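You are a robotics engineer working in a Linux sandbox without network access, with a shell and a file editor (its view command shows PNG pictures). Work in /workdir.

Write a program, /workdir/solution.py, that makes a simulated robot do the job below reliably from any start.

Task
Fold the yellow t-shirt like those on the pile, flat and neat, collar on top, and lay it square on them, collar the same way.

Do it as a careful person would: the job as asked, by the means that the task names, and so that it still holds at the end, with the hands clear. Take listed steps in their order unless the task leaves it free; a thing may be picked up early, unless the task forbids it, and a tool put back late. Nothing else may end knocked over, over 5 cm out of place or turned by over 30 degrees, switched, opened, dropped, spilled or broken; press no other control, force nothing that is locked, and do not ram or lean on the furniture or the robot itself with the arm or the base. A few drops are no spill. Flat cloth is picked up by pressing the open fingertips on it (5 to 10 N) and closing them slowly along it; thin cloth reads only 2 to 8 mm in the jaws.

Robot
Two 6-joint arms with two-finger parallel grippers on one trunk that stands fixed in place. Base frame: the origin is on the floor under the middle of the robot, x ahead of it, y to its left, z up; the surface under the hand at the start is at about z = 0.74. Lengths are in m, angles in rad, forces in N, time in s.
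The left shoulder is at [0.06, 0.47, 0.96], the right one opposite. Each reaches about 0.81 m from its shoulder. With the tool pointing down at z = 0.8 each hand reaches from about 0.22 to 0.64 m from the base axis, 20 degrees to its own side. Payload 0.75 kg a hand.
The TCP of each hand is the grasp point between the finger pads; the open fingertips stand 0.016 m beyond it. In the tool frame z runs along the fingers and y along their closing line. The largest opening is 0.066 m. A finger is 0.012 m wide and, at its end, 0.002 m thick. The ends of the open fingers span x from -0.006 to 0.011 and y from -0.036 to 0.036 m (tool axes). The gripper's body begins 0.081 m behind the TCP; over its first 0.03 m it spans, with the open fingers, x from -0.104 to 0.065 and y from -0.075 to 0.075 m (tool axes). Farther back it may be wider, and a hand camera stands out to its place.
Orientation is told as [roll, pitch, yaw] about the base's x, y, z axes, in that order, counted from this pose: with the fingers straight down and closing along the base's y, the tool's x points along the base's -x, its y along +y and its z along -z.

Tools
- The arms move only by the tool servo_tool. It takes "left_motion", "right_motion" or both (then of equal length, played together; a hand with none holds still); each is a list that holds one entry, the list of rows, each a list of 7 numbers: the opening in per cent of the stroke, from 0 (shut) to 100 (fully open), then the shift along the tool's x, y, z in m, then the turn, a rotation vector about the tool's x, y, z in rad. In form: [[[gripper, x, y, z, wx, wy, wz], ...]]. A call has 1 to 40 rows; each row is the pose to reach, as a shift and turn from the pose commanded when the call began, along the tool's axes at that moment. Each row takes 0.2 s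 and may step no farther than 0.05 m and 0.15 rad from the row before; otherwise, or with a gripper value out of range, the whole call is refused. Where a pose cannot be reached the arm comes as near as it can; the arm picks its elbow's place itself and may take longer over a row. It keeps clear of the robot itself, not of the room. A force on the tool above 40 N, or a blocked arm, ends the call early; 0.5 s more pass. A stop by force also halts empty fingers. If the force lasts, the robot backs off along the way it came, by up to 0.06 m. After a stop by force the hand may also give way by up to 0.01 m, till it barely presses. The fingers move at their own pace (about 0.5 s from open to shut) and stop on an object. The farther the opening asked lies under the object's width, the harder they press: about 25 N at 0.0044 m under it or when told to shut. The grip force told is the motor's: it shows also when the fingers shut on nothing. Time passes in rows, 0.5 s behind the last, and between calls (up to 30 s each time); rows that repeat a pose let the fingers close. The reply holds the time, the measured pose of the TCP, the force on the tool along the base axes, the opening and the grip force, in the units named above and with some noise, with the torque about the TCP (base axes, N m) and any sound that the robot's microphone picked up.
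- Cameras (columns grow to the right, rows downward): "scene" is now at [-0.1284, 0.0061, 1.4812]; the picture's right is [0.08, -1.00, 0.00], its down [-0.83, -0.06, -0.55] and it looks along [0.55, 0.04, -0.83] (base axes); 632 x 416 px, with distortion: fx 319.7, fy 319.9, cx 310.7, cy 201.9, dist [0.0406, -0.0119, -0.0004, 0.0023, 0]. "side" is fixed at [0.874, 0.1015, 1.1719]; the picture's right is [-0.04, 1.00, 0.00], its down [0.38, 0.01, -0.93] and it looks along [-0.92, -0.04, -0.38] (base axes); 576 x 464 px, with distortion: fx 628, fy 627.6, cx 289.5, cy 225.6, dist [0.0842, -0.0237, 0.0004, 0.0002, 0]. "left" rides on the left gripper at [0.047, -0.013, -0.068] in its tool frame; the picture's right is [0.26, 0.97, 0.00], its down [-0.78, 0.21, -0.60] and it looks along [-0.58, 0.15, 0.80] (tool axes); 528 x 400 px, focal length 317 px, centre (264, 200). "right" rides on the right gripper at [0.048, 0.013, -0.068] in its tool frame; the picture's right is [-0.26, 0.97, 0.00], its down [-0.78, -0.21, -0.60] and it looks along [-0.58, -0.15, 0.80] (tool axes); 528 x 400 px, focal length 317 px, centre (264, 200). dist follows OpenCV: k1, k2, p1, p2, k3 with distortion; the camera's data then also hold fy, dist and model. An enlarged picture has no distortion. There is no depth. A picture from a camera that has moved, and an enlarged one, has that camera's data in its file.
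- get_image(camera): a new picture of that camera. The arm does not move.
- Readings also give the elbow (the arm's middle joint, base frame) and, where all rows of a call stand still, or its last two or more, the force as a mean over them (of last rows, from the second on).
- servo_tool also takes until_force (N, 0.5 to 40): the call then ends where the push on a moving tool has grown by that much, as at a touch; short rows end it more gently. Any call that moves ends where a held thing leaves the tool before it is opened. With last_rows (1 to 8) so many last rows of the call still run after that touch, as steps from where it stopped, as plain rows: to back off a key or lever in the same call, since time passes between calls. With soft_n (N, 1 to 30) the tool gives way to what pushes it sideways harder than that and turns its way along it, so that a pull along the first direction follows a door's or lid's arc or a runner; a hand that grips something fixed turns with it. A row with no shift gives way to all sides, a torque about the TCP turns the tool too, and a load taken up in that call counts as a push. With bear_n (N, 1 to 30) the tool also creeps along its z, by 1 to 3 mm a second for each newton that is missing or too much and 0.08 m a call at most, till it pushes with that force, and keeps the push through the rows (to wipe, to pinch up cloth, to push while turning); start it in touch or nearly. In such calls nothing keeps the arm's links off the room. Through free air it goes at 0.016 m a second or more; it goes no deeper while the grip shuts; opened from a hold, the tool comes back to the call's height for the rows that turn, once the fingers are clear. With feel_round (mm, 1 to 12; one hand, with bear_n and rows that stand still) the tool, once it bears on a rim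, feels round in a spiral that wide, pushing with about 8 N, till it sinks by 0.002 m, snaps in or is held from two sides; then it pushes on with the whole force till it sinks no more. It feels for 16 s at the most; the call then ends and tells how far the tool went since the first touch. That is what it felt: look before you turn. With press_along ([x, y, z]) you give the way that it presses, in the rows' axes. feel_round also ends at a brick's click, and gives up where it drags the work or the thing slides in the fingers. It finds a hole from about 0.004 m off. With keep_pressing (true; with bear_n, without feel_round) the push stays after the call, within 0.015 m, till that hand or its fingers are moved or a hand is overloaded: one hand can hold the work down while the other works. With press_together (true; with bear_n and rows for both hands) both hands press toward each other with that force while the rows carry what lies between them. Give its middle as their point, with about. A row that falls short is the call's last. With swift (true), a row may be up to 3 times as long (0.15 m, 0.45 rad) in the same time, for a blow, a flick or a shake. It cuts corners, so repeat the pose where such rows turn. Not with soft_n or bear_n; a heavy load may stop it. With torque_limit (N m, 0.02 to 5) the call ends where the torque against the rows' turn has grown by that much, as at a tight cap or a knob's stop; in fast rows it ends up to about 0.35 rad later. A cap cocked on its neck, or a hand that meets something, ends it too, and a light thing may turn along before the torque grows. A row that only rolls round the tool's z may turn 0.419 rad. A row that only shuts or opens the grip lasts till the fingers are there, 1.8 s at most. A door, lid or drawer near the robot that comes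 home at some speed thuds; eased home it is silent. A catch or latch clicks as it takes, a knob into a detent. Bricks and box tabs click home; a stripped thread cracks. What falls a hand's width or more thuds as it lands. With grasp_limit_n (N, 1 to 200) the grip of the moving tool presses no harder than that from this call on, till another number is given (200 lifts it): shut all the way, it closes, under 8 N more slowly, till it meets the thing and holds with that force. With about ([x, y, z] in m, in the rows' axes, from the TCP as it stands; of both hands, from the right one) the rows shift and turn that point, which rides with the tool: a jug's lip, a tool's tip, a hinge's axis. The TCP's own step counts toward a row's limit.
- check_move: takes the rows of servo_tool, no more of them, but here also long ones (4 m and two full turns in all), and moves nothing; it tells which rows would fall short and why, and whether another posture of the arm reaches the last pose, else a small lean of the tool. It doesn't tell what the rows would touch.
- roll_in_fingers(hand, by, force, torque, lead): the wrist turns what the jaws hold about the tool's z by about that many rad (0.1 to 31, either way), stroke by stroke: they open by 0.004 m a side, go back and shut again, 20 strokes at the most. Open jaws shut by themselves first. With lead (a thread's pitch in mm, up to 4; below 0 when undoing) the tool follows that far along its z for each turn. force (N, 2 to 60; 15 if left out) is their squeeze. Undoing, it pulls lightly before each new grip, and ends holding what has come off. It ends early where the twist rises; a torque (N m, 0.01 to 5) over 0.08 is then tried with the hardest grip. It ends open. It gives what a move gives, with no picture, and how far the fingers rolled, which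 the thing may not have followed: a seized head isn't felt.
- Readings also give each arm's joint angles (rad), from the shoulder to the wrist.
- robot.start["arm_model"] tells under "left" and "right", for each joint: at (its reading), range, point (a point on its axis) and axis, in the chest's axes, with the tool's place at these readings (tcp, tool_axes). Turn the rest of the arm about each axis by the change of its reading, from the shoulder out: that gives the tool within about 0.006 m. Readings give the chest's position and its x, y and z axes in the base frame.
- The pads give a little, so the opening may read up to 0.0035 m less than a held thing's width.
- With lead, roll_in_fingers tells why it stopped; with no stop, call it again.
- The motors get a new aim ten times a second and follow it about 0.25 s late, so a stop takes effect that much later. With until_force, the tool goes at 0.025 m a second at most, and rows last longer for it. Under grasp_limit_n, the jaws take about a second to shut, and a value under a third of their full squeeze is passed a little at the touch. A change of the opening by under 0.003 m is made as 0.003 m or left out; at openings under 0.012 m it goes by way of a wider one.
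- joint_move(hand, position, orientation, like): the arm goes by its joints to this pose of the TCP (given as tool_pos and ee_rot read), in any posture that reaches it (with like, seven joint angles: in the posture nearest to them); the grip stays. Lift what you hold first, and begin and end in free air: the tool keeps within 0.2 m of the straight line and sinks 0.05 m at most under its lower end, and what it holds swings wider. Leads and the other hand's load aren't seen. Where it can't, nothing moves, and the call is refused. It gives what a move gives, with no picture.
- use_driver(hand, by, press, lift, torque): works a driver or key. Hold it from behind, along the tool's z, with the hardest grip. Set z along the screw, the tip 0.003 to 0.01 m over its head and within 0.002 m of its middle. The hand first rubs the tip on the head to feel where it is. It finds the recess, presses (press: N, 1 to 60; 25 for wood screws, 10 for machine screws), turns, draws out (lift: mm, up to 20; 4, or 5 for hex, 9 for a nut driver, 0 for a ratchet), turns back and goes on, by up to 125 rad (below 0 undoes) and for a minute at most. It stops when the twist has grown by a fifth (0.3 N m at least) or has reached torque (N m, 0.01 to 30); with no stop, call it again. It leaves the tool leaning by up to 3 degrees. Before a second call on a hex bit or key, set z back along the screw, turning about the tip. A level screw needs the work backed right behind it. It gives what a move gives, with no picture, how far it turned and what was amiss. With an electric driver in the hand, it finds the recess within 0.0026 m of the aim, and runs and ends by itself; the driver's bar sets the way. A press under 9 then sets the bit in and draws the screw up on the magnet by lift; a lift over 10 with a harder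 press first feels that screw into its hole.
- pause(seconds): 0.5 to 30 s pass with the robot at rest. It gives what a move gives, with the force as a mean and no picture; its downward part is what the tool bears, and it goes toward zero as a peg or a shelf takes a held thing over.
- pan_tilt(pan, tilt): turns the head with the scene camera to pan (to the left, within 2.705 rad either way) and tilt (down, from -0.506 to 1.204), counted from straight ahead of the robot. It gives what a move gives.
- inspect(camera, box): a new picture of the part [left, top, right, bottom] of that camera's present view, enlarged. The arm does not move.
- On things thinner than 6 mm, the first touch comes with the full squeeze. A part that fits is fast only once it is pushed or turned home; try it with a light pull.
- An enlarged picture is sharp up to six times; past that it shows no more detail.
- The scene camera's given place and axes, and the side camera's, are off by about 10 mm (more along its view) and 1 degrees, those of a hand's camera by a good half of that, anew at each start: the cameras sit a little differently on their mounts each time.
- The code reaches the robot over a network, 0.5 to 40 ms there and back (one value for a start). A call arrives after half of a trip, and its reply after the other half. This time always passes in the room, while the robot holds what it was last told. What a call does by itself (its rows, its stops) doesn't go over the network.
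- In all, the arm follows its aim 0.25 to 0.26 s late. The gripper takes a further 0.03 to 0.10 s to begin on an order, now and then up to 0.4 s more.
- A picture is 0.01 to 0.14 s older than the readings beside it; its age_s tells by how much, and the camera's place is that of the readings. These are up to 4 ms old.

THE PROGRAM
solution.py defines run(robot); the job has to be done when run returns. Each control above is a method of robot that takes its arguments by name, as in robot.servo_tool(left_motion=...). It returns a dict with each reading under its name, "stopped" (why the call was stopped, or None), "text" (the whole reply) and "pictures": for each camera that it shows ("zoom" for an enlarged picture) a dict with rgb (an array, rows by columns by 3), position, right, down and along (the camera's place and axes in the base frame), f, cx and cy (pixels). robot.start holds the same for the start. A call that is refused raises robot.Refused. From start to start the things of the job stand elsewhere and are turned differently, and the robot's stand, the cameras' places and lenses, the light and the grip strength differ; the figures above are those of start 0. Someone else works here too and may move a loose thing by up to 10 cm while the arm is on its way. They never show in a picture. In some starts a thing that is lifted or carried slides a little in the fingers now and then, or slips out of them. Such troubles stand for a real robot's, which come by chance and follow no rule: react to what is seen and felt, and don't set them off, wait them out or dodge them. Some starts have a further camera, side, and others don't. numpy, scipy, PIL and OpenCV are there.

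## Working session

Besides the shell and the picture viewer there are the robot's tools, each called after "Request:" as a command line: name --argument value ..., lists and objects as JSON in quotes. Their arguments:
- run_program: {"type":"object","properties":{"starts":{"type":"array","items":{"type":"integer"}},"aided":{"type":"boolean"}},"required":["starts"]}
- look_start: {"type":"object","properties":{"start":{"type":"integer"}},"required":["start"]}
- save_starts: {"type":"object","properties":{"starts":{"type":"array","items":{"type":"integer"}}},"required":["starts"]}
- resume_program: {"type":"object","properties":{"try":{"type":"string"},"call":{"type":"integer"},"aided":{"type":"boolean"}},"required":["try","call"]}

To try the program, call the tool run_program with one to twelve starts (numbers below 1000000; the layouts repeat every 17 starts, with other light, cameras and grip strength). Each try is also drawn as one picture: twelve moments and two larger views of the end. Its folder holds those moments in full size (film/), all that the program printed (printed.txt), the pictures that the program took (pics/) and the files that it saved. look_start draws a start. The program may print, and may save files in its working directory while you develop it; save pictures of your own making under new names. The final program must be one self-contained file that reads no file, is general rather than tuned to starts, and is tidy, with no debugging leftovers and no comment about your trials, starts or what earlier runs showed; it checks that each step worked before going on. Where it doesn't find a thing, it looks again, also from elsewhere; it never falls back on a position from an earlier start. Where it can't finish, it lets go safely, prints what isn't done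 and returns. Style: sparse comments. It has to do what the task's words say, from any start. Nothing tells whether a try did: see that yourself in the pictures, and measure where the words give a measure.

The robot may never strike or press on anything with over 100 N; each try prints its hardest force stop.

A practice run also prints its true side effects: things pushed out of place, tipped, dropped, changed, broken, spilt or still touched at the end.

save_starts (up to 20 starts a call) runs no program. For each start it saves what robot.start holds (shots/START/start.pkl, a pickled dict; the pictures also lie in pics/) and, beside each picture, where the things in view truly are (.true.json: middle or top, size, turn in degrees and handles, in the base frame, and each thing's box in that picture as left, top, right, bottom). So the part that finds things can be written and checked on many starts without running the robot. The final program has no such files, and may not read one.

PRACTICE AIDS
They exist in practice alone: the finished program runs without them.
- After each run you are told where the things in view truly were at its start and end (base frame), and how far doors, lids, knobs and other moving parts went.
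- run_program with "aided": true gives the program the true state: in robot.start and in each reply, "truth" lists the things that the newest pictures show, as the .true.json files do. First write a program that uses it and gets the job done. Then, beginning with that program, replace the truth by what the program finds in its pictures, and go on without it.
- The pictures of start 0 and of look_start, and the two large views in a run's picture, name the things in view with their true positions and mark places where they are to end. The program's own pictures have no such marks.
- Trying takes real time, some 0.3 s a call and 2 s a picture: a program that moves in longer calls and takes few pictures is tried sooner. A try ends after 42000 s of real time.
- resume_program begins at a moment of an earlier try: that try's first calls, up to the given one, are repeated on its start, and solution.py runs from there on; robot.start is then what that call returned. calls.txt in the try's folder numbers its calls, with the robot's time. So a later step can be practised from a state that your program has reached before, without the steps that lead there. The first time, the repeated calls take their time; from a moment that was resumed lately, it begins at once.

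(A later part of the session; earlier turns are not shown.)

```bash
cd /workdir/dev; cat push.py; cat act.py
```

```text
RUN_UP = 0.036
FORWARD_LEAN = 0.33, 0.45, 0.58, 0.7
ANY_LEAN = FORWARD_LEAN + (0.16, 0.0, -0.16)


def as_complex(xy):
    return np.asarray(xy)[..., 0] + 1j * np.asarray(xy)[..., 1]


def as_xy(z):
    return np.stack([np.real(z), np.imag(z)], -1)


class Pushes:
    """Ways to slide the pile with two fingertips on one of its sides; places and directions are complex numbers."""

    def __init__(self, leans, keep_off=()):
        self.leans = np.array(leans)
        self.keep_off = as_complex(np.reshape(keep_off, (-1, 2)))
        kinds = np.meshgrid(range(4), np.arange(0.015, 0.56, 0.015), np.arange(-3, 3.1, 0.5), np.arange(-0.55, 0.56, 0.11))
        side, length, bend, slip = (v.reshape(-1, 1) for v in kinds)
        self.normal, half = 1j ** side, FOLDED[side % 2] / 2
        aside = -0.012 * bend - half * slip
        self.twist = np.exp(1j * length * bend * np.linspace(0, 1, 7))
        steps = np.c_[0 * length, self.twist[:, 1:] + self.twist[:, :-1]] * length / 12
        self.shift = self.normal * (1 + 1j * slip) * np.cumsum(steps, 1)
        self.touch = 0.004 - half + 1j * aside.clip(-0.042, 0.042)
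        strain = (0.0007 * bend ** 2 + 0.03 * slip ** 2) * np.sqrt(length) + 0.4 * np.maximum(abs(aside) - 0.05, 0)
        self.cost = (0.008 + 0.02 * length + strain)[:, 0]

    def tracks(self, place, facing):
        """For each push from this pose: the pile's places and facings, the fingertips' places and the ways they face."""
        places, facings = place + facing * self.shift, facing * self.twist
        normals = facings * self.normal
        tips = places + normals * self.touch
        return places, facings, np.c_[tips[:, 0] - RUN_UP * normals[:, 0], tips], np.c_[normals[:, 0], normals]

    def lean(self, h, tips, normals):
        """The best lean of the fingers at each of these places, or nan where the hand cannot be."""
        lean, tips, normals = self.leans, tips[..., None], normals[..., None]
        wrist = abs(tips - 0.216 * np.sin(lean) * normals - (0.06 + 0.47j * SIDE[h]))
        rear = tips.real - (0.097 * np.sin(lean) + 0.075 * np.cos(lean)) * normals.real - 0.06 * abs(normals.imag)
        fine = (wrist > 0.19) & (wrist < 0.586 - 0.03 * np.maximum(lean - 0.4, 0)) & (rear > 0.19)
        return np.where(fine.any(-1), lean[fine.argmax(-1)], np.nan)

    def costs(self, place, facing):
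        places, facings, tips, normals = self.tracks(place, facing)
        corners = places[..., None] + facings[..., None] * as_complex(BOX * FOLDED)
        room = np.minimum(corners.real - 0.19, 0.7 - abs(corners.imag)).min(-1)
        for point in self.keep_off:
            local = (point - places) / facings
            room = np.minimum(room, np.maximum(abs(local.real) - FOLDED[0] / 2, abs(local.imag) - FOLDED[1] / 2) - 0.012)
        blocked = np.maximum(np.minimum(room[:, 0], 0) - room.min(1), 0)
        able = {h: np.isfinite(self.lean(h, tips, normals)).all(1) for h in HANDS}
        return self.cost + 3 * blocked + ~(able['left'] | able['right']), able['right']

    def first(self, frame, goal):
        """The first of the one or two pushes that best bring the pile to the goal: its hand and its stations."""
        aim = np.exp(1j * goal.angle)

        def miss(place, facing):
            return np.c_[as_xy(place) - goal.origin, 0.11 * np.angle(facing / aim)]

        start = as_complex(frame.origin), np.exp(1j * frame.angle)
        places, facings, tips, normals = self.tracks(*start)
        cost, by_right = self.costs(*start)
        left = miss(places[:, -1], facings[:, -1])
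        rest = np.minimum((left ** 2).sum(1) / 0.04, 0.03 + 0.2 * np.linalg.norm(left * (2, 1, 1), axis=1))
        facing = aim / self.twist[:, -1:]
        place = as_complex(goal.origin) - facing * self.shift[:, -1:]
        second = self.costs(place, facing)[0]
        usable = second < 0.05
        if usable.sum() > 8:
            gap, j = cKDTree(miss(place[usable, 0], facing[usable, 0])).query(left, 8, distance_upper_bound=0.05)
            rest = np.minimum(rest, (gap ** 2 / 0.04 + np.r_[second[usable], 0][j]).min(1))
        i = np.argmin(cost + rest)
        if cost[i] > 1:
            raise Setback('no hand can push the pile')
        h = 'right' if by_right[i] else 'left'
        self.last = places[i, -1], facings[i, -1]  #D
        log('   push', h, 'side', np.angle(self.normal[i, 0], True), 'aside', self.touch[i, 0].imag.round(3), 'slip', np.angle(self.shift[i, 1] / self.normal[i, 0]).round(2), 'to', places[i, -1].round(3), np.angle(facings[i, -1], True).round(), 'cost', cost[i].round(3), rest[i].round(3), self.lean(h, tips[i], normals[i]))  #D
        return h, as_xy(tips[i]), np.unwrap(np.angle(normals[i])), self.lean(h, tips[i], normals[i])


UP = A(0, 0, 1)
PARK = {'left': A(0.29, 0.42, 1.08), 'right': A(0.29, -0.5, 1.08)}
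STROKE = 0.00066


def low_pose(h, xy, z, R):
    """Pose with the fingertips at xy and z, or as little higher as keeps the gripper clear."""
    for rise in np.arange(0, 0.1, 0.003):
        p = lift(xy, z + rise) - 0.016 * in_reach(h, lift(xy, z + rise + 0.012), R)[:, 2]
        lean = in_reach(h, p, R)
        if (p + BODY[:8] @ lean.T)[:, 2].min() > TABLE + 0.012 and platform_gap(p, lean) > -0.008:
            break
    return p, lean


def give(h, p, R):
    """How far the arm yields to an upward force, in m per N; it is stiffer where the fingers point away from it."""
    return np.linalg.norm(p[:2] - A(0.06, 0.47 * SIDE[h])) ** 2 / (250 + 280 * max(0.0, R[:2, 2] @ outward(h, p)))


def nearest_yaw(h, xy, yaw):
    """Of the two yaws that close along the same line, the one that twists the wrist less."""
    home = heading(outward(h, xy))
    return home + (yaw - home + np.pi / 2) % np.pi - np.pi / 2


class Hands:
    """Picking up, carrying and laying down cloth."""

    def __init__(self, robot):
        self.robot = robot
        self.arms = Arms(robot)
        self.yaw = {h: 0.0 for h in HANDS}
        self.held = ()
        self.park(opening=0)
        self.eyes = Eyes(robot)

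    def park(self, hands=HANDS, opening=60):
        a = self.arms
        for step in (0.12, 0.06, 0.03):
            rise = {}
            for h in hands:
                p, R = a.cmd[h]
                rise[h] = (lift(p[:2] - np.clip(0.04 - slack(h, p, R), 0, 0.04) * outward(h, p), max(p[2], 0.87)),)
            if a.go([{**rise, 'step': step / 2}, {h: (PARK[h], tool(), opening) for h in hands}], step=step, swift=True):
                if not any(a.astray(h) for h in hands):
                    return
            st(a, 'PARK STOP')  #D
            a.cmd.update({h: a.pose(h) for h in hands if a.astray(h)})

    def calibrate(self):
        a, eyes, seen = self.arms, self.eyes, []
        for x, y in ((0.3, 0.36), (0.58, 0.4), (0.57, 0.2), (0.33, 0.1)):
            a.go({h: (A(x, SIDE[h] * y - (0.1 if h == 'right' else 0), 0.875), tool(), 0) for h in HANDS}, step=0.08, swift=True)
            a.go({h: (a.cmd[h][0] - 0.015 * UP,) for h in HANDS})
            for h in HANDS:
                p, R = a.pose(h)
                cam = eyes.zoom([p + A(0, 0.1, -0.05), p + A(0, -0.1, -0.05), p + 0.12 * UP])
                px, tip = fingertip(cam, p, R), p + R @ A(0.003, 0, 0.016)
                if px is not None and np.linalg.norm(on_plane(cam, px, tip[2]) - tip) < 0.06:
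                    seen.append((h, cam, tip, px))
        misfit = eyes.calibrate(seen)
        log('calibration', (misfit * 1000).round(1), (eyes.fix * 1000).round())  #D
        self.park()
        eyes.find_table()

    def tip(self, h):
        p, R = self.arms.pose(h)
        return (p + 0.016 * R[:, 2])[:2] + self.eyes.offset(h)

    def lag(self, h):
        return (self.arms.pos(h) - self.arms.cmd[h][0]).clip(-0.02, 0.02)

    def empty(self, h):
        return self.arms.r[h + '_width'] < 0.0006

    def place(self, h, xy, z, R=None):
        return low_pose(h, xy - self.eyes.offset(h), z, tool(self.yaw[h]) if R is None else R)

    def carry(self, legs, **kw):
        a = self.arms
        if not a.go(legs, **kw):
            st(a, 'STOP')  #D
            raise Setback('a move was stopped')
        if any(self.empty(h) for h in self.held):
            st(a, 'LOST')  #D
            raise Setback('the cloth slipped')

    def touch_down(self, poses, opening, force=10.5, hover=0.04, again=False):
        """Brings the open hands down on poses (hand -> (position, rotation)); gives the positions that press with the force."""
        a = self.arms
        above = [] if again else [{h: (p + (hover + 0.07) * UP, R, opening / STROKE) for h, (p, R) in poses.items()}]
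        self.carry(above + [{**{h: (p + hover * UP, R, opening / STROKE) for h, (p, R) in poses.items()}, 'step': 0.04}], step=0.1, swift=True)
        soft = {h: give(h, *poses[h]) for h in poses}
        aim = {h: p - self.lag(h) * (1, 1, 0) - 0.8 * force * soft[h] * UP for h, (p, R) in poses.items()}
        for _ in range(6):
            self.carry({h: (aim[h],) for h in poses}, step=0.025)
            st(a, 'down', poses)  #D
            felt = {h: a.r[h + '_force'][2] for h in poses}
            for h in poses:
                aim[h] = aim[h] - (max(force - felt[h], -10) * soft[h] + 0.003 * (felt[h] < 4.5)) * UP
            if min(felt.values()) > max(force - 3.5, 5.0):
                break
        return aim

    def pinch(self, holds, toward, opening=0.036, hover=0.04, rise=0.04, ground=TABLE):
        """holds: hand -> (point, yaw). Presses the open fingertips on the cloth there and shuts them.

        A hand that comes up empty tries again a little nearer to the point toward."""
        a = self.arms
        for attempt in range(3):
            poses = {h: pinch_pose(h, xy - self.eyes.offset(h), yaw, ground) for h, (xy, yaw) in holds.items()}
            for h, (p, R) in poses.items():
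                home = heading(outward(h, p))
                self.yaw[h] = home + wrap(heading([R[1, 1], -R[0, 1]]) - home)
            aim = self.touch_down(poses, opening, 10.5 + 1.5 * attempt, hover, attempt > 0)
            top = {h: lift(aim[h], a.pos(h)[2] + rise + 0.01) for h in poses}
            a.go([{h: (aim[h],) for h in poses}] + [{h: (aim[h] + 0.0012 * k * UP, None, 0) for h in poses} for k in (-1, 0, -1, 0, 1)] +
                 [{h: (top[h],) for h in poses}])
            st(a, 'shut', poses)  #D
            self.held = tuple(h for h in HANDS if (h in self.held or h in poses) and not self.empty(h))
            holds = {h: (xy + 0.007 * unit(toward - xy), yaw) for h, (xy, yaw) in holds.items() if self.empty(h)}
            if not holds:
                return
        raise Setback('the fingers came up empty')

    def nip(self, holds, opening, tilt, thick):
        """holds: hand -> (point on an edge, level direction into the cloth). Gives the thinner hold.

        One finger pins the cloth while the other sweeps the edge, with all its layers, up against it."""
        a, poses, across = self.arms, {}, {}
        for h, (xy, inward) in holds.items():
            foot = lift(xy - self.eyes.offset(h) - 0.009 * inward, TABLE)
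            R = in_reach(h, foot + lift(0.6 * opening * inward, 0.02), tool(heading(inward) + SIDE[h] * np.pi / 2, tilt * inward))
            across[h] = R[:, 1] * np.sign(R[:2, 1] @ inward)
            poses[h] = foot + (opening / 2 + 0.002) * across[h] - 0.016 * R[:, 2], R
        aim = self.touch_down(poses, opening, 8.5, 0.045)
        legs = [{h: (aim[h],) for h in poses}]
        for width in np.linspace(opening, 0, 8)[1:]:
            rise = max(0.0, thick - width)
            legs.append({h: (aim[h] + (opening - width) / 2 * across[h] * (1, 1, -1) + rise * (across[h][2] + 0.5) * UP, None, width / STROKE)
                         for h in poses})
        legs += [{h: (legs[-1][h][0] + z * UP,) for h in poses} for z in (0.0012, 0.0024, 0.0036, 0.025)]
        self.carry(legs)
        self.held = tuple(poses)
        st(a, 'nipped', poses)  #D
        return min(a.r[h + '_width'] for h in poses)

    def unclasp(self):
        """Opens the upper fingers and draws the lower ones out from under the cloth."""
        a, self.held = self.arms, ()
        wide, clear = {}, {}
        for h in HANDS:
            p, R = a.cmd[h]
            wide[h] = (p + 0.016 * R[:, 1] * np.sign(R[2, 1]), None, 55)
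            clear[h] = (wide[h][0] - 0.05 * lift(unit(R[:2, 2]), 0) + 0.008 * UP,)
        a.go([{**wide, 'rows': 3}, {**clear, 'rows': 3}, {h: (clear[h][0] + 0.04 * UP,) for h in HANDS}])
        self.park()

    def unnip(self):
        """Opens both hands and lifts them outward off the cloth."""
        a, self.held = self.arms, ()
        legs = [{h: (a.cmd[h][0] + A(-0.3 * out, SIDE[h] * out, up), None, 45) for h in HANDS} for out, up in ((0, 0.008), (0.024, 0.025), (0.034, 0.08))]
        a.go([{**leg, 'rows': rows} for leg, rows in zip(legs, (3, 2, 1))])
        self.park()

    def let_go(self, opening=60, away=(0, 0), hands=None):
        a = self.arms
        hands = hands or self.held or HANDS
        self.held = tuple(h for h in self.held if h not in hands)
        a.go([{h: (None, None, opening) for h in hands},
              {h: (a.cmd[h][0] + lift(away, 0.04),) for h in hands}])
        self.park(hands if self.held else HANDS)

    def set_down(self, goals):
        """Brings the fingertips to goals (hand -> (point, height, rotation)), making up for the arms' lag."""
        self.carry({h: self.place(h, xy - 0.7 * self.lag(h)[:2].clip(-0.012, 0.012), z - 0.004, R) for h, (xy, z, R) in goals.items()}, step=0.02)
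        for h, (xy, z, R) in goals.items(): log('   set down', h, 'off', ((self.tip(h) - xy) * 1000).round(), 'z', self.arms.pos(h)[2])  #D

    def pair(self, mid, z, span, turned=0.0):
        across = way(turned + np.pi / 2)
        legs = {}
        for h in HANDS:
            xy = mid + SIDE[h] * span / 2 * across
            out = outward(h, xy)
            R = tool(heading(out) + np.clip(self.yaw[h] + turned - heading(out), -2.0, 2.0), max(0.0, 2.5 * (z - 1.0)) * out)
            legs[h] = self.place(h, xy, z, R) if z < 0.83 else (lift(xy, z) - 0.016 * R[:, 2], R)
        return legs

    def hold_up(self, mid, z, limit):
        """Lifts what both hands hold and draws it taut between them; gives the span."""
        line = self.tip('left') - self.tip('right')
        span = np.linalg.norm(line)
        for h in HANDS:
            self.yaw[h] -= wrap(heading(line) - np.pi / 2)
        self.carry(self.pair(mid, z, span), step=0.07, swift=True)
        while True:
            got = np.linalg.norm(self.tip('left') - self.eyes.offset('left') - self.tip('right') + self.eyes.offset('right'))
            log('   span %.3f got %.3f' % (span, got))  #D
            if span - got > 0.018 or span >= limit - 0.008:
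                return got
            span = min(span + 0.035, limit)
            self.carry(self.pair(mid, z, span))


def trail(start, end, top, bottom):
    """Way down for the hand of a hanging cloth, so that the cloth lies out taut from start toward end."""
    return [(start + s * (end - start), bottom + h * (top - bottom)) for s, h in ((0.34, 0.72), (0.66, 0.42), (0.89, 0.16), (1.0, 0.0))]
```

```bash
cd /workdir/dev; cat job.py
```

```text
class Spreader(Hands):
    """From a heap to a shirt that lies flat and face down, its collar toward the robot."""

    def look(self, z=TABLE + 0.006):
        view = self.eyes.seek(lambda: self.eyes.shirt(z), 'yellow shirt')
        keep(self, view, sys._getframe(1).f_code.co_name)  #D
        return view

    def find_pile(self):
        self.pile = self.eyes.seek(self.eyes.pile, 'pile').frame
        return self.pile

    def take_ends(self, view, ends, hover=0.04):
        self.pinch({h: (view.hold(h, xy, 0.016), heading(view.outward(xy))) for h, xy in ends.items()}, view.centre, hover=hover)

    def share(self, view, ends):
        """Gives each hand one of two points, or None where they are out of reach."""
        for left, right in (sorted(ends, key=lambda p: -p[1]), sorted(ends, key=lambda p: p[1])):
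            hands = {'left': left, 'right': right}
            if left[1] > right[1] - 0.03 and np.linalg.norm(left - right) > 0.21 and \
                    all(np.linalg.norm(view.hold(h, xy) - xy) < 0.05 for h, xy in hands.items()):
                return hands

    def draw_out(self, view, point):
        """Hangs the shirt from one point and draws it out to the left; the hand keeps hold."""
        self.take_ends(view, {'left': point}, 0.07)
        start, end = A(0.33, -0.12), A(0.46, min(0.42, self.eyes.left_edge - 0.1))
        R = tool(self.yaw['left'])
        self.carry([{'left': (lift(start + A(0.03, 0.08), 1.2), R), 'step': 0.08}, {'left': (lift(start, 1.31), R), 'step': 0.06},
                    {'left': (None,), 'rows': 2}] +
                   [{'left': (lift(xy, z), R), 'step': 0.07} for xy, z in trail(start, end, 1.3, TABLE + 0.03)], swift=True)

    def lay_out(self, drop):
        """Stretches the shirt between the hands and lays it down toward the robot."""
        rim = A([0.27, -0.28], [0.33, -0.26], [0.39, -0.21], [0.45, -0.18], [0.56, -0.17])
        y = next((y for y in np.arange(0.0, 0.1, 0.005) if gap_to(self.pile, rim + A(0, y)).min() > 0.011), 0.1)
        top = TABLE + drop + 0.03
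        span = self.hold_up(A(0.53, y + 0.02), top, 0.56) + 0.005
        far, near = A(0.62, y), A(0.27, y)
        self.carry([self.pair(far, top - 0.03, span)] + [self.pair(xy, z, span) for xy, z in trail(far, near, top - 0.03, TABLE + 0.008)],
                   step=0.06, swift=True)
        self.ends = [self.tip(h) for h in HANDS]
        self.let_go()

    def front_faces_me(self):
        mid = (self.arms.pos('left') + self.arms.pos('right')) / 2
        chest = mid + np.array([[0, y, z] for y in np.arange(-0.11, 0.11, 0.004) for z in np.arange(-0.36, -0.16, 0.004)])
        cam = self.eyes.whole()
        u, v = np.round(project(cam, chest)).astype(int).T
        warm, _, _, hue = (m[v, u] for m in colours(cam['rgb'].astype(np.float32)))
        share = np.mean(warm & (hue < np.percentile(hue[warm], 70) - 0.13)) if warm.any() else 0.0
        log('print share', share)  #D
        return share > 0.03

    def lane(self):
        """Start and end of the line along which the shirt is laid, slanted as far as keeps it off the pile."""
        for s in np.arange(0, 1.01, 0.05):
            near, far = A(0.205, 0.15 * s), A(0.655, 0.035 * s)
            if gap_to(self.pile, Frame(far - 0.405 * unit(far - near), heading(near - far))(RIM * (1, 0.9))).min() > 0.008:
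                break
        return near, far

    def lay_by_hem(self, view, corners, may_turn=True):
        """Hangs the shirt by its hem corners and lays it face down, hem away, still held; turns it round first if need be."""
        along = heading(corners['left'] - corners['right'])
        holds = {}
        for h, xy in corners.items():
            yaw = pinch_yaw(h, view.hold(h, xy), along)
            holds[h] = view.hold(h, xy, 0.012, yaw, 0.015), yaw
        self.pinch(holds, view.centre, opening=0.03)
        near, far = self.lane()
        top = TABLE + 0.44
        span = self.hold_up(A(0.45, near[1] / 2 + 0.02), top, 0.3) + 0.004
        if may_turn and self.front_faces_me():
            start, end = A(0.45, 0.2), A(0.39, -0.02)
            legs = [self.pair(start, top, span, 0.5)]
            legs += [self.pair(xy, z, span - 0.01, t) for (xy, z), t in zip(trail(start, end, top - 0.12, TABLE + 0.015), (1.0, 1.45, 1.7, 1.75))]
            self.carry(legs, step=0.06, swift=True)
            spots = {'left': self.tip('right'), 'right': self.tip('left')}
            self.let_go()
            view = self.look()
            out = unit(spots['left'] - spots['right'])
            corners = {h: view.nearest(spots[h] + 0.04 * SIDE[h] * out + 0.03 * spin(-np.pi / 2) @ out) for h in HANDS}
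            return self.lay_by_hem(view, corners, False)
        slant = heading(far - near)
        self.carry([self.pair(near, top, span, slant), {**self.pair(near, top - 0.012, span, slant), 'rows': 2}] +
                   [self.pair(xy, z, span, slant) for xy, z in trail(near, far, top - 0.012, TABLE + 0.008)], step=0.055, swift=True)
        self.yaw = {h: self.yaw[h] + slant for h in HANDS}
        st(self.arms, 'laid')  #D

    def hem_corners(self, view):
        match = Match(view, BOTTOM)
        log('hem score', round(match.score, 2))  #D
        if match.score > 0.86:
            return self.share(view, [view.nearest(match.frame(HEM * (1, s) + A(-0.02, 0.02 * s))) for s in (1, -1)])

    def sleeve_ends(self, view):
        match, s = max(((Match(view, TOP & (RIM[:, 1] * s > 0.05)), s) for s in (1, -1)), key=lambda m: m[0].score)
        log('sleeve score', round(match.score, 2))  #D
        if match.score > 0.84:
            local = match.frame.local(view.edge)
            other = view.edge[np.argmax(local @ A(0.5, -s) - 2 * np.maximum(-0.2 - local[:, 0], 0))]
            return self.share(view, [view.nearest(match.frame(CUFF * (1, s) + A(0, 0.02 * s))), other])

    def free_corner(self, view):
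        """The corner that hung lowest between the last two holds, and how low."""
        depth = (view.edge - self.ends[0]) @ spin(np.pi / 2) @ unit(self.ends[1] - self.ends[0])
        return view.edge[abs(depth).argmax()], abs(depth).max()

    def next_corners(self, view):
        corner, depth = self.free_corner(view)
        ends = [view.nearest(p + 0.04 * unit(p - q)) for p, q in (self.ends, self.ends[::-1])]
        ends.sort(key=lambda p: abs(np.linalg.norm(p - corner) - 0.3))
        if depth > 0.16:
            return self.share(view, [corner, ends[0]]) or self.share(view, [corner, ends[1]])

    def loose_tip(self, view, done):
        tips = [t for t in view.tips() if np.linalg.norm(view.hold('left', t[1]) - t[1]) < 0.04] or [(0, view.centre, A(0, 0))]
        if done[-1:] in (['ends'], ['pair']):
            corner = self.free_corner(view)[0]
            return min(tips, key=lambda t: np.linalg.norm(t[1] - corner))[1]
        if done[-1:] == ['drawn']:
            tips = sorted(tips, key=lambda t: -np.linalg.norm(t[1] - A(0.46, 0.42)))
            return tips[min(len(tips) - 1, int(done[-2:] == ['drawn'] * 2 and len(done) % 2 == 0))][1]
        return max(tips, key=lambda t: t[0] - 0.06 * t[2] @ outward('left', t[1]))[1]

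    def lies_flat(self, view):
        match = Match(view, RIM[:, 0] > -0.35)
        collar = match.fit[YOKE].mean()
        log('flat score', round(match.score, 2), 'yoke', round(collar, 2), match.frame.origin.round(3), round(np.degrees(match.frame.angle)))  #D
        if match.score > 0.5 and collar > 0.7 and abs(match.frame.angle) > 2.7 and view.print.sum() < 100:
            return match.frame

    def spread(self):
        """Gives the flat shirt's frame; the hands still hold its hem corners."""
        done = []
        for _ in range(24):
            view = self.look()
            log(done)  #D
            if time.time() - T0 > GUARD: break  #D
            pile = self.eyes.pile(glance=True)
            self.pile = pile.frame if pile.found else self.pile
            hem = done[-3:] != ['hem'] * 3 and self.hem_corners(view)
            pair = done[-2:] != ['pair'] * 2 and (self.sleeve_ends(view) or done[-1:] == ['ends'] and self.next_corners(view))
            try:
                if hem:
                    self.lay_by_hem(view, hem)
                    frame = self.lies_flat(self.look())
                    if frame:
                        return frame
                    self.let_go(50)
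                    done.append('hem')
                elif pair:
                    self.take_ends(view, pair)
                    self.lay_out(0.42)
                    done.append('pair')
                else:
                    self.draw_out(view, self.loose_tip(view, done))
                    view = self.look()
                    end = view.farthest(self.tip('left'))
                    length = np.linalg.norm(end - self.tip('left'))
                    log('length', length)  #D
                    if length > 0.385 and np.linalg.norm(view.hold('right', end) - end) < 0.04:
                        self.take_ends(view, {'right': end})
                        self.lay_out(0.33)
                        done.append('ends')
                    else:
                        self.let_go()
                        done.append('drawn')
            except Setback:
                log('setback', sys.exc_info()[1])  #D
                self.put_down()
        raise Setback('the shirt would not lie flat')

    def put_down(self):
        a = self.arms
        holding = [h for h in self.held if not self.empty(h) and a.cmd[h][0][2] > 0.87]
        if holding:
            a.go({h: self.place(h, A(0.38, 0.1 + 0.17 * SIDE[h]), TABLE + 0.06, tool()) for h in holding}, step=0.07, swift=True)
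        self.let_go()


class Folder(Spreader):
    """From the flat shirt to a folded one, its fold toward the robot."""

    HALF_WIDTH = 0.087

    def arch(self, h, goal, height, drift=0.0):
        start = self.tip(h)
        self.carry([{h: self.place(h, start + t * (goal - start) + t ** 0.7 * drift, TABLE + 0.02 + up * height)}
                    for t, up in ((0.2, 0.75), (0.5, 1.0), (0.8, 0.7), (1.0, 0.2))], step=0.035)

    def turn_in(self, h, frame, to):
        """Lays what the hand holds on the shirt, this far from its middle line."""
        u, v = frame.local(self.tip(h))
        goal = frame(A(u + 0.003, -SIDE[h] * to))
        self.arch(h, goal, min(0.045, 0.5 * abs(abs(v) - to)))
        self.set_down({h: (goal, TABLE + 0.012, None)})
        self.let_go(40, hands=(h,))

    def take_side(self, h, view, frame, xy):
        """Pinches the cloth just inside its side at xy; gives the place held, along the shirt and out from its middle."""
        yaw = pinch_yaw(h, view.hold(h, xy), frame.angle)
        self.pinch({h: (view.hold(h, xy, 0.01, yaw, 0.015), yaw)}, frame(frame.local(xy) * (0.95, 0)), opening=0.03, rise=0.01)
        return frame.local(self.tip(h)) * (1, -SIDE[h])

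    def fold_flap(self, h, view, frame):
        """Takes the sleeve on the hand's side and folds that side in, drawing the side seam taut."""
        s, station, pull = -SIDE[h], -0.13, 0.015
        u, v = self.take_side(h, view, frame, frame(A(station, s * reach_out(view, frame, s, station))))
        to = 2 * self.HALF_WIDTH - v + 0.04
        self.arch(h, frame(A(u, s * to)), 0.25 * (v - to) + 0.016, pull * way(frame.angle))
        edge = reach_out(self.look(), frame, s, -0.062, 0.023)
        log('   flap from', round(u, 3), round(v, 3), 'at', frame.local(self.tip(h)).round(3), 'edge', round(edge, 3))  #D
        to = s * frame.local(self.tip(h))[1] - np.clip(2 * (edge + 0.003 - self.HALF_WIDTH), -0.008, 0.05)
        self.set_down({h: (frame(A(u + pull, s * to)), TABLE + 0.018, None)})
        self.let_go(45, frame(A(0, -0.01 * s)) - frame.origin)

    def fold_sides(self, frame):
        for h in HANDS:
            self.turn_in(h, frame, 0.045)
        view = self.look()
        neck = Match(view, SHOULDERS, frame).frame.origin
        frame = Frame(neck, heading(neck - frame(A(-0.4, 0))))
        log('refit', frame.origin.round(3), round(np.degrees(frame.angle), 1))  #D
        self.profile(view, frame)  #D
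        for h in HANDS:
            self.fold_flap(h, view, frame)
            view = self.look()
            self.profile(view, frame)  #D
        for _ in range(3):
            v = frame.local(view.edge)[:, 1]
            if abs(v).max() < self.HALF_WIDTH + 0.017:
                break
            h = 'right' if v[abs(v).argmax()] > 0 else 'left'
            log('tuck', h, frame.local(view.edge[abs(v).argmax()]).round(3))  #D
            out = self.take_side(h, view, frame, view.edge[abs(v).argmax()])[1]
            self.turn_in(h, frame, 2 * self.HALF_WIDTH - out - 0.005)
            view = self.look()
            self.profile(view, frame)  #D
        widths = [sum(reach_out(view, frame, s, u, 0.025) for s in (1, -1)) for u in np.arange(-0.025, -0.4, -0.05)]
        self.require(0.135 < min(widths) and max(widths) < 0.205, 'the sides are not folded evenly')
        return view, frame

    def profile(self, view, frame):  #D
        for h in HANDS: log('   profile', h, [int(1000 * reach_out(view, frame, -SIDE[h], k, 0.025)) for k in np.arange(-0.025, -0.42, -0.05)])  #D

    def take_shoulders(self, view, frame):
        """Nips both edges of the strip below the collar; gives the points taken and how far the collar stands beyond them."""
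        for attempt in range(3):
            u, v = frame.local(view.edge).T
            collar = u[abs(v) < 0.075].max()
            station = min(collar - 0.055, frame.local(A(0.275, frame.origin[1]))[0])
            edges = {h: frame(A(station, -SIDE[h] * reach_out(view, frame, -SIDE[h], station))) for h in HANDS}
            thinner = self.nip({h: (edges[h], way(frame.angle + SIDE[h] * np.pi / 2)) for h in HANDS}, 0.04 + 0.004 * attempt, 0.42, 0.008)
            close(self, 'nipped')  #D
            if thinner > (0.0025 if attempt < 2 else 0.001):
                return edges, collar - station
            self.unnip()
            view = self.look()
        raise Setback('the shoulders were not caught')

    def fold_half(self, view, frame):
        """Rolls the shoulders over in a low arc, which keeps the sleeves inside, and lays them on the hem."""
        edges, collar = self.take_shoulders(view, frame)
        start, span = (edges['left'] + edges['right']) / 2, np.linalg.norm(edges['left'] - edges['right']) - 0.012
        yaw = wrap(frame.angle + np.pi)

        def leg(xy, z, rolled, ease=0.0):
            half = (span - ease) / 2 * way(yaw + np.pi / 2)
            return {'spin': 0.25, **{h: self.place(h, xy + SIDE[h] * half, TABLE + z, edge_tool(
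                h, yaw + 0.15 * rolled * SIDE[h], 0.9 + 0.1 * rolled, 2.75 * rolled * SIDE[h])) for h in HANDS}}

        rise = (0.02, 0.055, 0.12, 0.012), (0.08, 0.09, 0.4), (0.17, 0.1, 0.65)
        self.carry([leg(start + x * way(yaw), *rest) for x, *rest in rise], step=0.04, swift=True)
        close(self, 'raised')  #D
        u, v = frame.local(self.look().edge).T
        end = u < u.min() + 0.04
        hem = np.median(u[end & (abs(v - v[end].mean()) < 0.05)]) if np.ptp(v[end]) > 0.08 else u.min()
        corners = v[u < hem + 0.05]
        goal = frame(A(hem - 0.045 + collar, (corners.min() + corners.max()) / 4))
        log('hem end', round(hem, 3), 'goal', goal.round(3), 'from', start.round(3), 'span', round(span, 3))  #D
        fall = (0.75, 0.085, 0.87), (0.97, 0.055, 1.0)
        self.carry([leg(start + t * (goal - start), *rest) for t, *rest in fall] + [{**leg(goal, 0.026, 1.0), 'step': 0.025}], step=0.035, swift=True)
        st(self.arms, 'landed')  #D
        close(self, 'landed')  #D
        self.unclasp()

    def bundle(self, about, ground):
        bundle = Bundle(self.look(ground + 0.017), about)
        bundle.flaw()  #D
        return bundle

    def require(self, fine, flaw):
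        """Starts the job afresh over a flaw, or notes it when no try is left."""
        if not fine:
            log('FLAW', flaw)  #D
            if self.tries_left:
                raise Setback(flaw)
            self.flaws.add(flaw)


class Job(Folder):
    """The folded shirt keeps its shape only between two hands, and only one reaches the pile.

    So the pile is slid up to the shirt, takes it on, and is slid back to its place."""

    def __init__(self, robot):
        super().__init__(robot)
        self.pile = self.home = None
        self.tries_left = 0
        self.flaws = set()

    def push(self, h, tips, turns, leans):
        """Runs the open fingertips along these stations, just above the table; gives whether the pile was still there."""
        a = self.arms
        yaws = turns + nearest_yaw(h, tips[4], turns[4]) - turns[4]
        tools = [tool(yaw, lean * way(to)) for yaw, lean, to in zip(yaws, leans, turns)]
        path = [lift(xy - self.eyes.offset(h), TABLE + 0.011) - 0.016 * R[:, 2] for xy, R in zip(tips, tools)]
        self.carry({h: (path[0] + 0.13 * UP, tools[0], 100)}, step=0.1, swift=True)
        if self.eyes.has_moved(self.pile):
            log('PILE MOVED')  #D
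            self.park((h,))
            return False
        lag = 0.004
        for part in ([0], [1, 2, 3], [5, 7]) if np.linalg.norm(tips[-1] - tips[1]) > 0.1 else ([0], [1, 7]):
            if not a.go([{h: (path[k] - lag * UP, tools[k]), 'step': 0.025 if k else 0.04} for k in part]):
                st(a, 'PUSH STOP')  #D
                break
            st(a, 'pushing', (h,))  #D
            log('   tips z', (a.pos(h) + 0.016 * a.pose(h)[1][:, 2])[2].round(4))  #D
            lag = np.clip(self.lag(h)[2], -0.006, 0.004) if part[0] else 0.003 * way(turns[0]) @ outward(h, tips[0])
        close(self, 'pushed', (h,))  #D
        a.go([{h: (a.cmd[h][0] + lift(-back * way(turns[-1]), up),)} for back, up in ((0.018, 0.004), (0.024, 0.1))])
        self.park((h,))
        self.pile = Frame(self.pile.origin, self.pile.angle + turns[-1] - turns[0])
        return True

    def slide_pile(self, find, goal, pushes, square):
        """Pushes the pile, which find() locates, until it lies at the goal."""
        for _ in range(10):
            self.pile = find()
            log('pile at', self.pile.origin.round(3), round(np.degrees(self.pile.angle)), 'goal', goal.origin.round(3), round(np.degrees(goal.angle)))  #D
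            if np.linalg.norm(self.pile.origin - goal.origin) < 0.022 and abs(wrap(self.pile.angle - goal.angle)) < square:
                return True
            before = self.pile
            if self.push(*pushes.first(self.pile, goal)):
                self.home = self.home or before
        return False

    def fetch_pile(self, bundle):
        frame = bundle.frame
        place = frame(A(-(bundle.size[0] + FOLDED[0]) / 2 - 0.036, 0))
        dock = Frame(np.maximum(place, (0.322 + 0.09 * abs(np.sin(frame.angle)), -1)), frame.angle)
        rim = frame(traced(BOX * bundle.size, 0.035)[0])
        if not self.slide_pile(self.find_pile, dock, Pushes(ANY_LEAN, rim[rim[:, 0] < frame.origin[0]]), 0.14):
            raise Setback('the pile would not slide up to the shirt')

    def take_fold(self, about):
        """Nips both corners of the fold; gives the bundle and the points held in its frame."""
        for attempt in range(3):
            bundle = self.bundle(about, TABLE)
            inward = {h: way(bundle.frame.angle - SIDE[h] * np.pi / 4) for h in HANDS}
            corners = {h: bundle.edge[np.argsort(bundle.edge @ inward[h])[:8]].mean(0) for h in HANDS}
            thinner = self.nip({h: (corners[h], inward[h]) for h in HANDS}, 0.048 + 0.003 * attempt, 0.55, 0.012)
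            close(self, 'corners')  #D
            if thinner > 0.003:
                return bundle, {h: bundle.frame.local(corners[h] + 0.012 * inward[h]) for h in HANDS}
            self.unnip()
        raise Setback('the fold was not caught')

    def draw_onto_pile(self, about):
        """Lifts the fold so high that the rest of the shirt only brushes over the pile, and lays it down square."""
        bundle, holds = self.take_fold(about)
        pile = self.eyes.pile()
        log('pile seen', pile.found and self.pile.local(pile.frame.origin).round(3))  #D
        if pile.found and np.linalg.norm(pile.frame.origin - self.pile.origin) > 0.02:
            self.pile = pile.frame
        start, shift = bundle.frame, self.pile(A(0.014, 0)) - bundle.frame.origin

        def poses(t, z):
            frame = Frame(start.origin + t * shift, start.angle + min(1, 1.5 * t) * wrap(self.pile.angle - start.angle))
            return {h: (frame(holds[h]), PILE_TOP + z, edge_tool(h, frame.angle + SIDE[h] * (np.pi / 4 - 0.2 * t), 0.55 - 0.3 * t)) for h in HANDS}

        arc = (0.02, 0.02), (0.1, 0.065), (0.3, 0.1), (0.5, 0.12), (0.72, 0.12), (0.87, 0.08), (0.97, 0.04)
        arc = [(t, 0.04 + (z - 0.04) * V('high') if z > 0.04 else z) for t, z in arc]  #D
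        for part in arc[:2], arc[2:]:
            self.carry([{h: self.place(h, *pose) for h, pose in poses(t, z).items()} for t, z in part], step=0.025)
            st(self.arms, 'towing')  #D
        self.set_down(poses(1.0, 0.022))
        close(self, 'there')  #D
        self.unnip()

    def stack(self, about):
        bundle = self.bundle(about, TABLE)
        shot(self, 'folded')  #D
        self.require(not bundle.flaw(), bundle.flaw())
        self.fetch_pile(bundle)
        self.draw_onto_pile(bundle.frame.angle)
        bundle = self.bundle(self.pile.angle, PILE_TOP)
        shot(self, 'stacked')  #D
        self.require(not bundle.flaw(), bundle.flaw())
        corners = self.pile.local(bundle.frame(BOX * bundle.size))
        log('on pile', self.pile.local(bundle.frame.origin).round(3), round(np.degrees(wrap(bundle.frame.angle - self.pile.angle))), 'corners', (corners - BOX * FOLDED).round(3).tolist())  #D
        self.require(abs(corners - BOX * FOLDED).max() < 0.023, 'the shirt does not lie square on the pile')
        return bundle

    def return_pile(self, bundle):
        under = Frame(bundle.frame.local(self.pile.origin), self.pile.angle - bundle.frame.angle)

        def find():
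            top = self.bundle(self.pile.angle, PILE_TOP).frame
            return Frame(top(under.origin), top.angle + under.angle)

        if self.home and not self.slide_pile(find, self.home, Pushes(FORWARD_LEAN), 0.2):
            self.flaws.add('the pile is not quite back in its place')
        shot(self, 'home')  #D

    def clear_up(self):
        """Lifts the shirt clear of the pile, if it lies on it, and puts the pile back."""
        view = self.look(PILE_TOP)
        for _ in range(3):
            gap = gap_to(self.pile, view.points)
            if (gap < -0.01).sum() < 300 or self.eyes.pile().found:
                break
            firm = (view.depth[view.mask] > 0.015) & reaches('left', view.points)
            on_top = firm & (gap < -0.03)
            i = np.argmax(view.points[:, 1] - 9 * ~on_top) if on_top.any() else np.argmax(gap - 9 * ~firm)
            self.pinch({'left': (view.points[i], 0.0)}, view.centre, hover=0.06, ground=PILE_TOP if on_top.any() else TABLE)
            self.carry([{'left': (lift(xy, z),)} for xy, z in ((view.points[i], 1.2), (A(0.45, 0.33), 1.2), (A(0.5, 0.36), 0.8))], step=0.06, swift=True)
            self.let_go()
            view = self.look(PILE_TOP)
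        if not self.slide_pile(self.find_pile, self.home, Pushes(ANY_LEAN, view.edge[::25]), 0.2):
            raise Setback('the pile would not slide back')
        self.home = None

    def do(self, tries=4):
        tries = V('tries')  #D
        self.calibrate()
        self.find_pile()
        log('pile', self.pile.origin, np.degrees(self.pile.angle))  #D
        for self.tries_left in reversed(range(tries)):
            try:
                view, frame = self.fold_sides(self.spread())
                self.fold_half(view, frame)
                bundle = self.stack(wrap(frame.angle + np.pi))
                break
            except Setback as why:
                log('FAILED', why)  #D
                print('Setback:', why)
                self.put_down()
                if self.home:
                    self.clear_up()
                if not self.tries_left:
                    raise
        self.return_pile(bundle)


GUARD = 4500  #D
def V(name): return {'tries': 1, 'high': (0.5, 0.75, 1.0)[VARIANT % 3]}[name]  #D


def run(robot):
    global VARIANT; VARIANT = layout(robot) if shirt(robot.start) else 2  #D
    job = Job(robot)
    try:
        job.do()
    except (Setback, robot.Refused) as why:
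        job.put_down()
        print('Not done: the shirt is not folded on the pile in its place;', why)
        return
    print('Not quite done: ' + '; '.join(sorted(job.flaws)) if job.flaws else 'Done: the folded shirt lies on the pile.')
```

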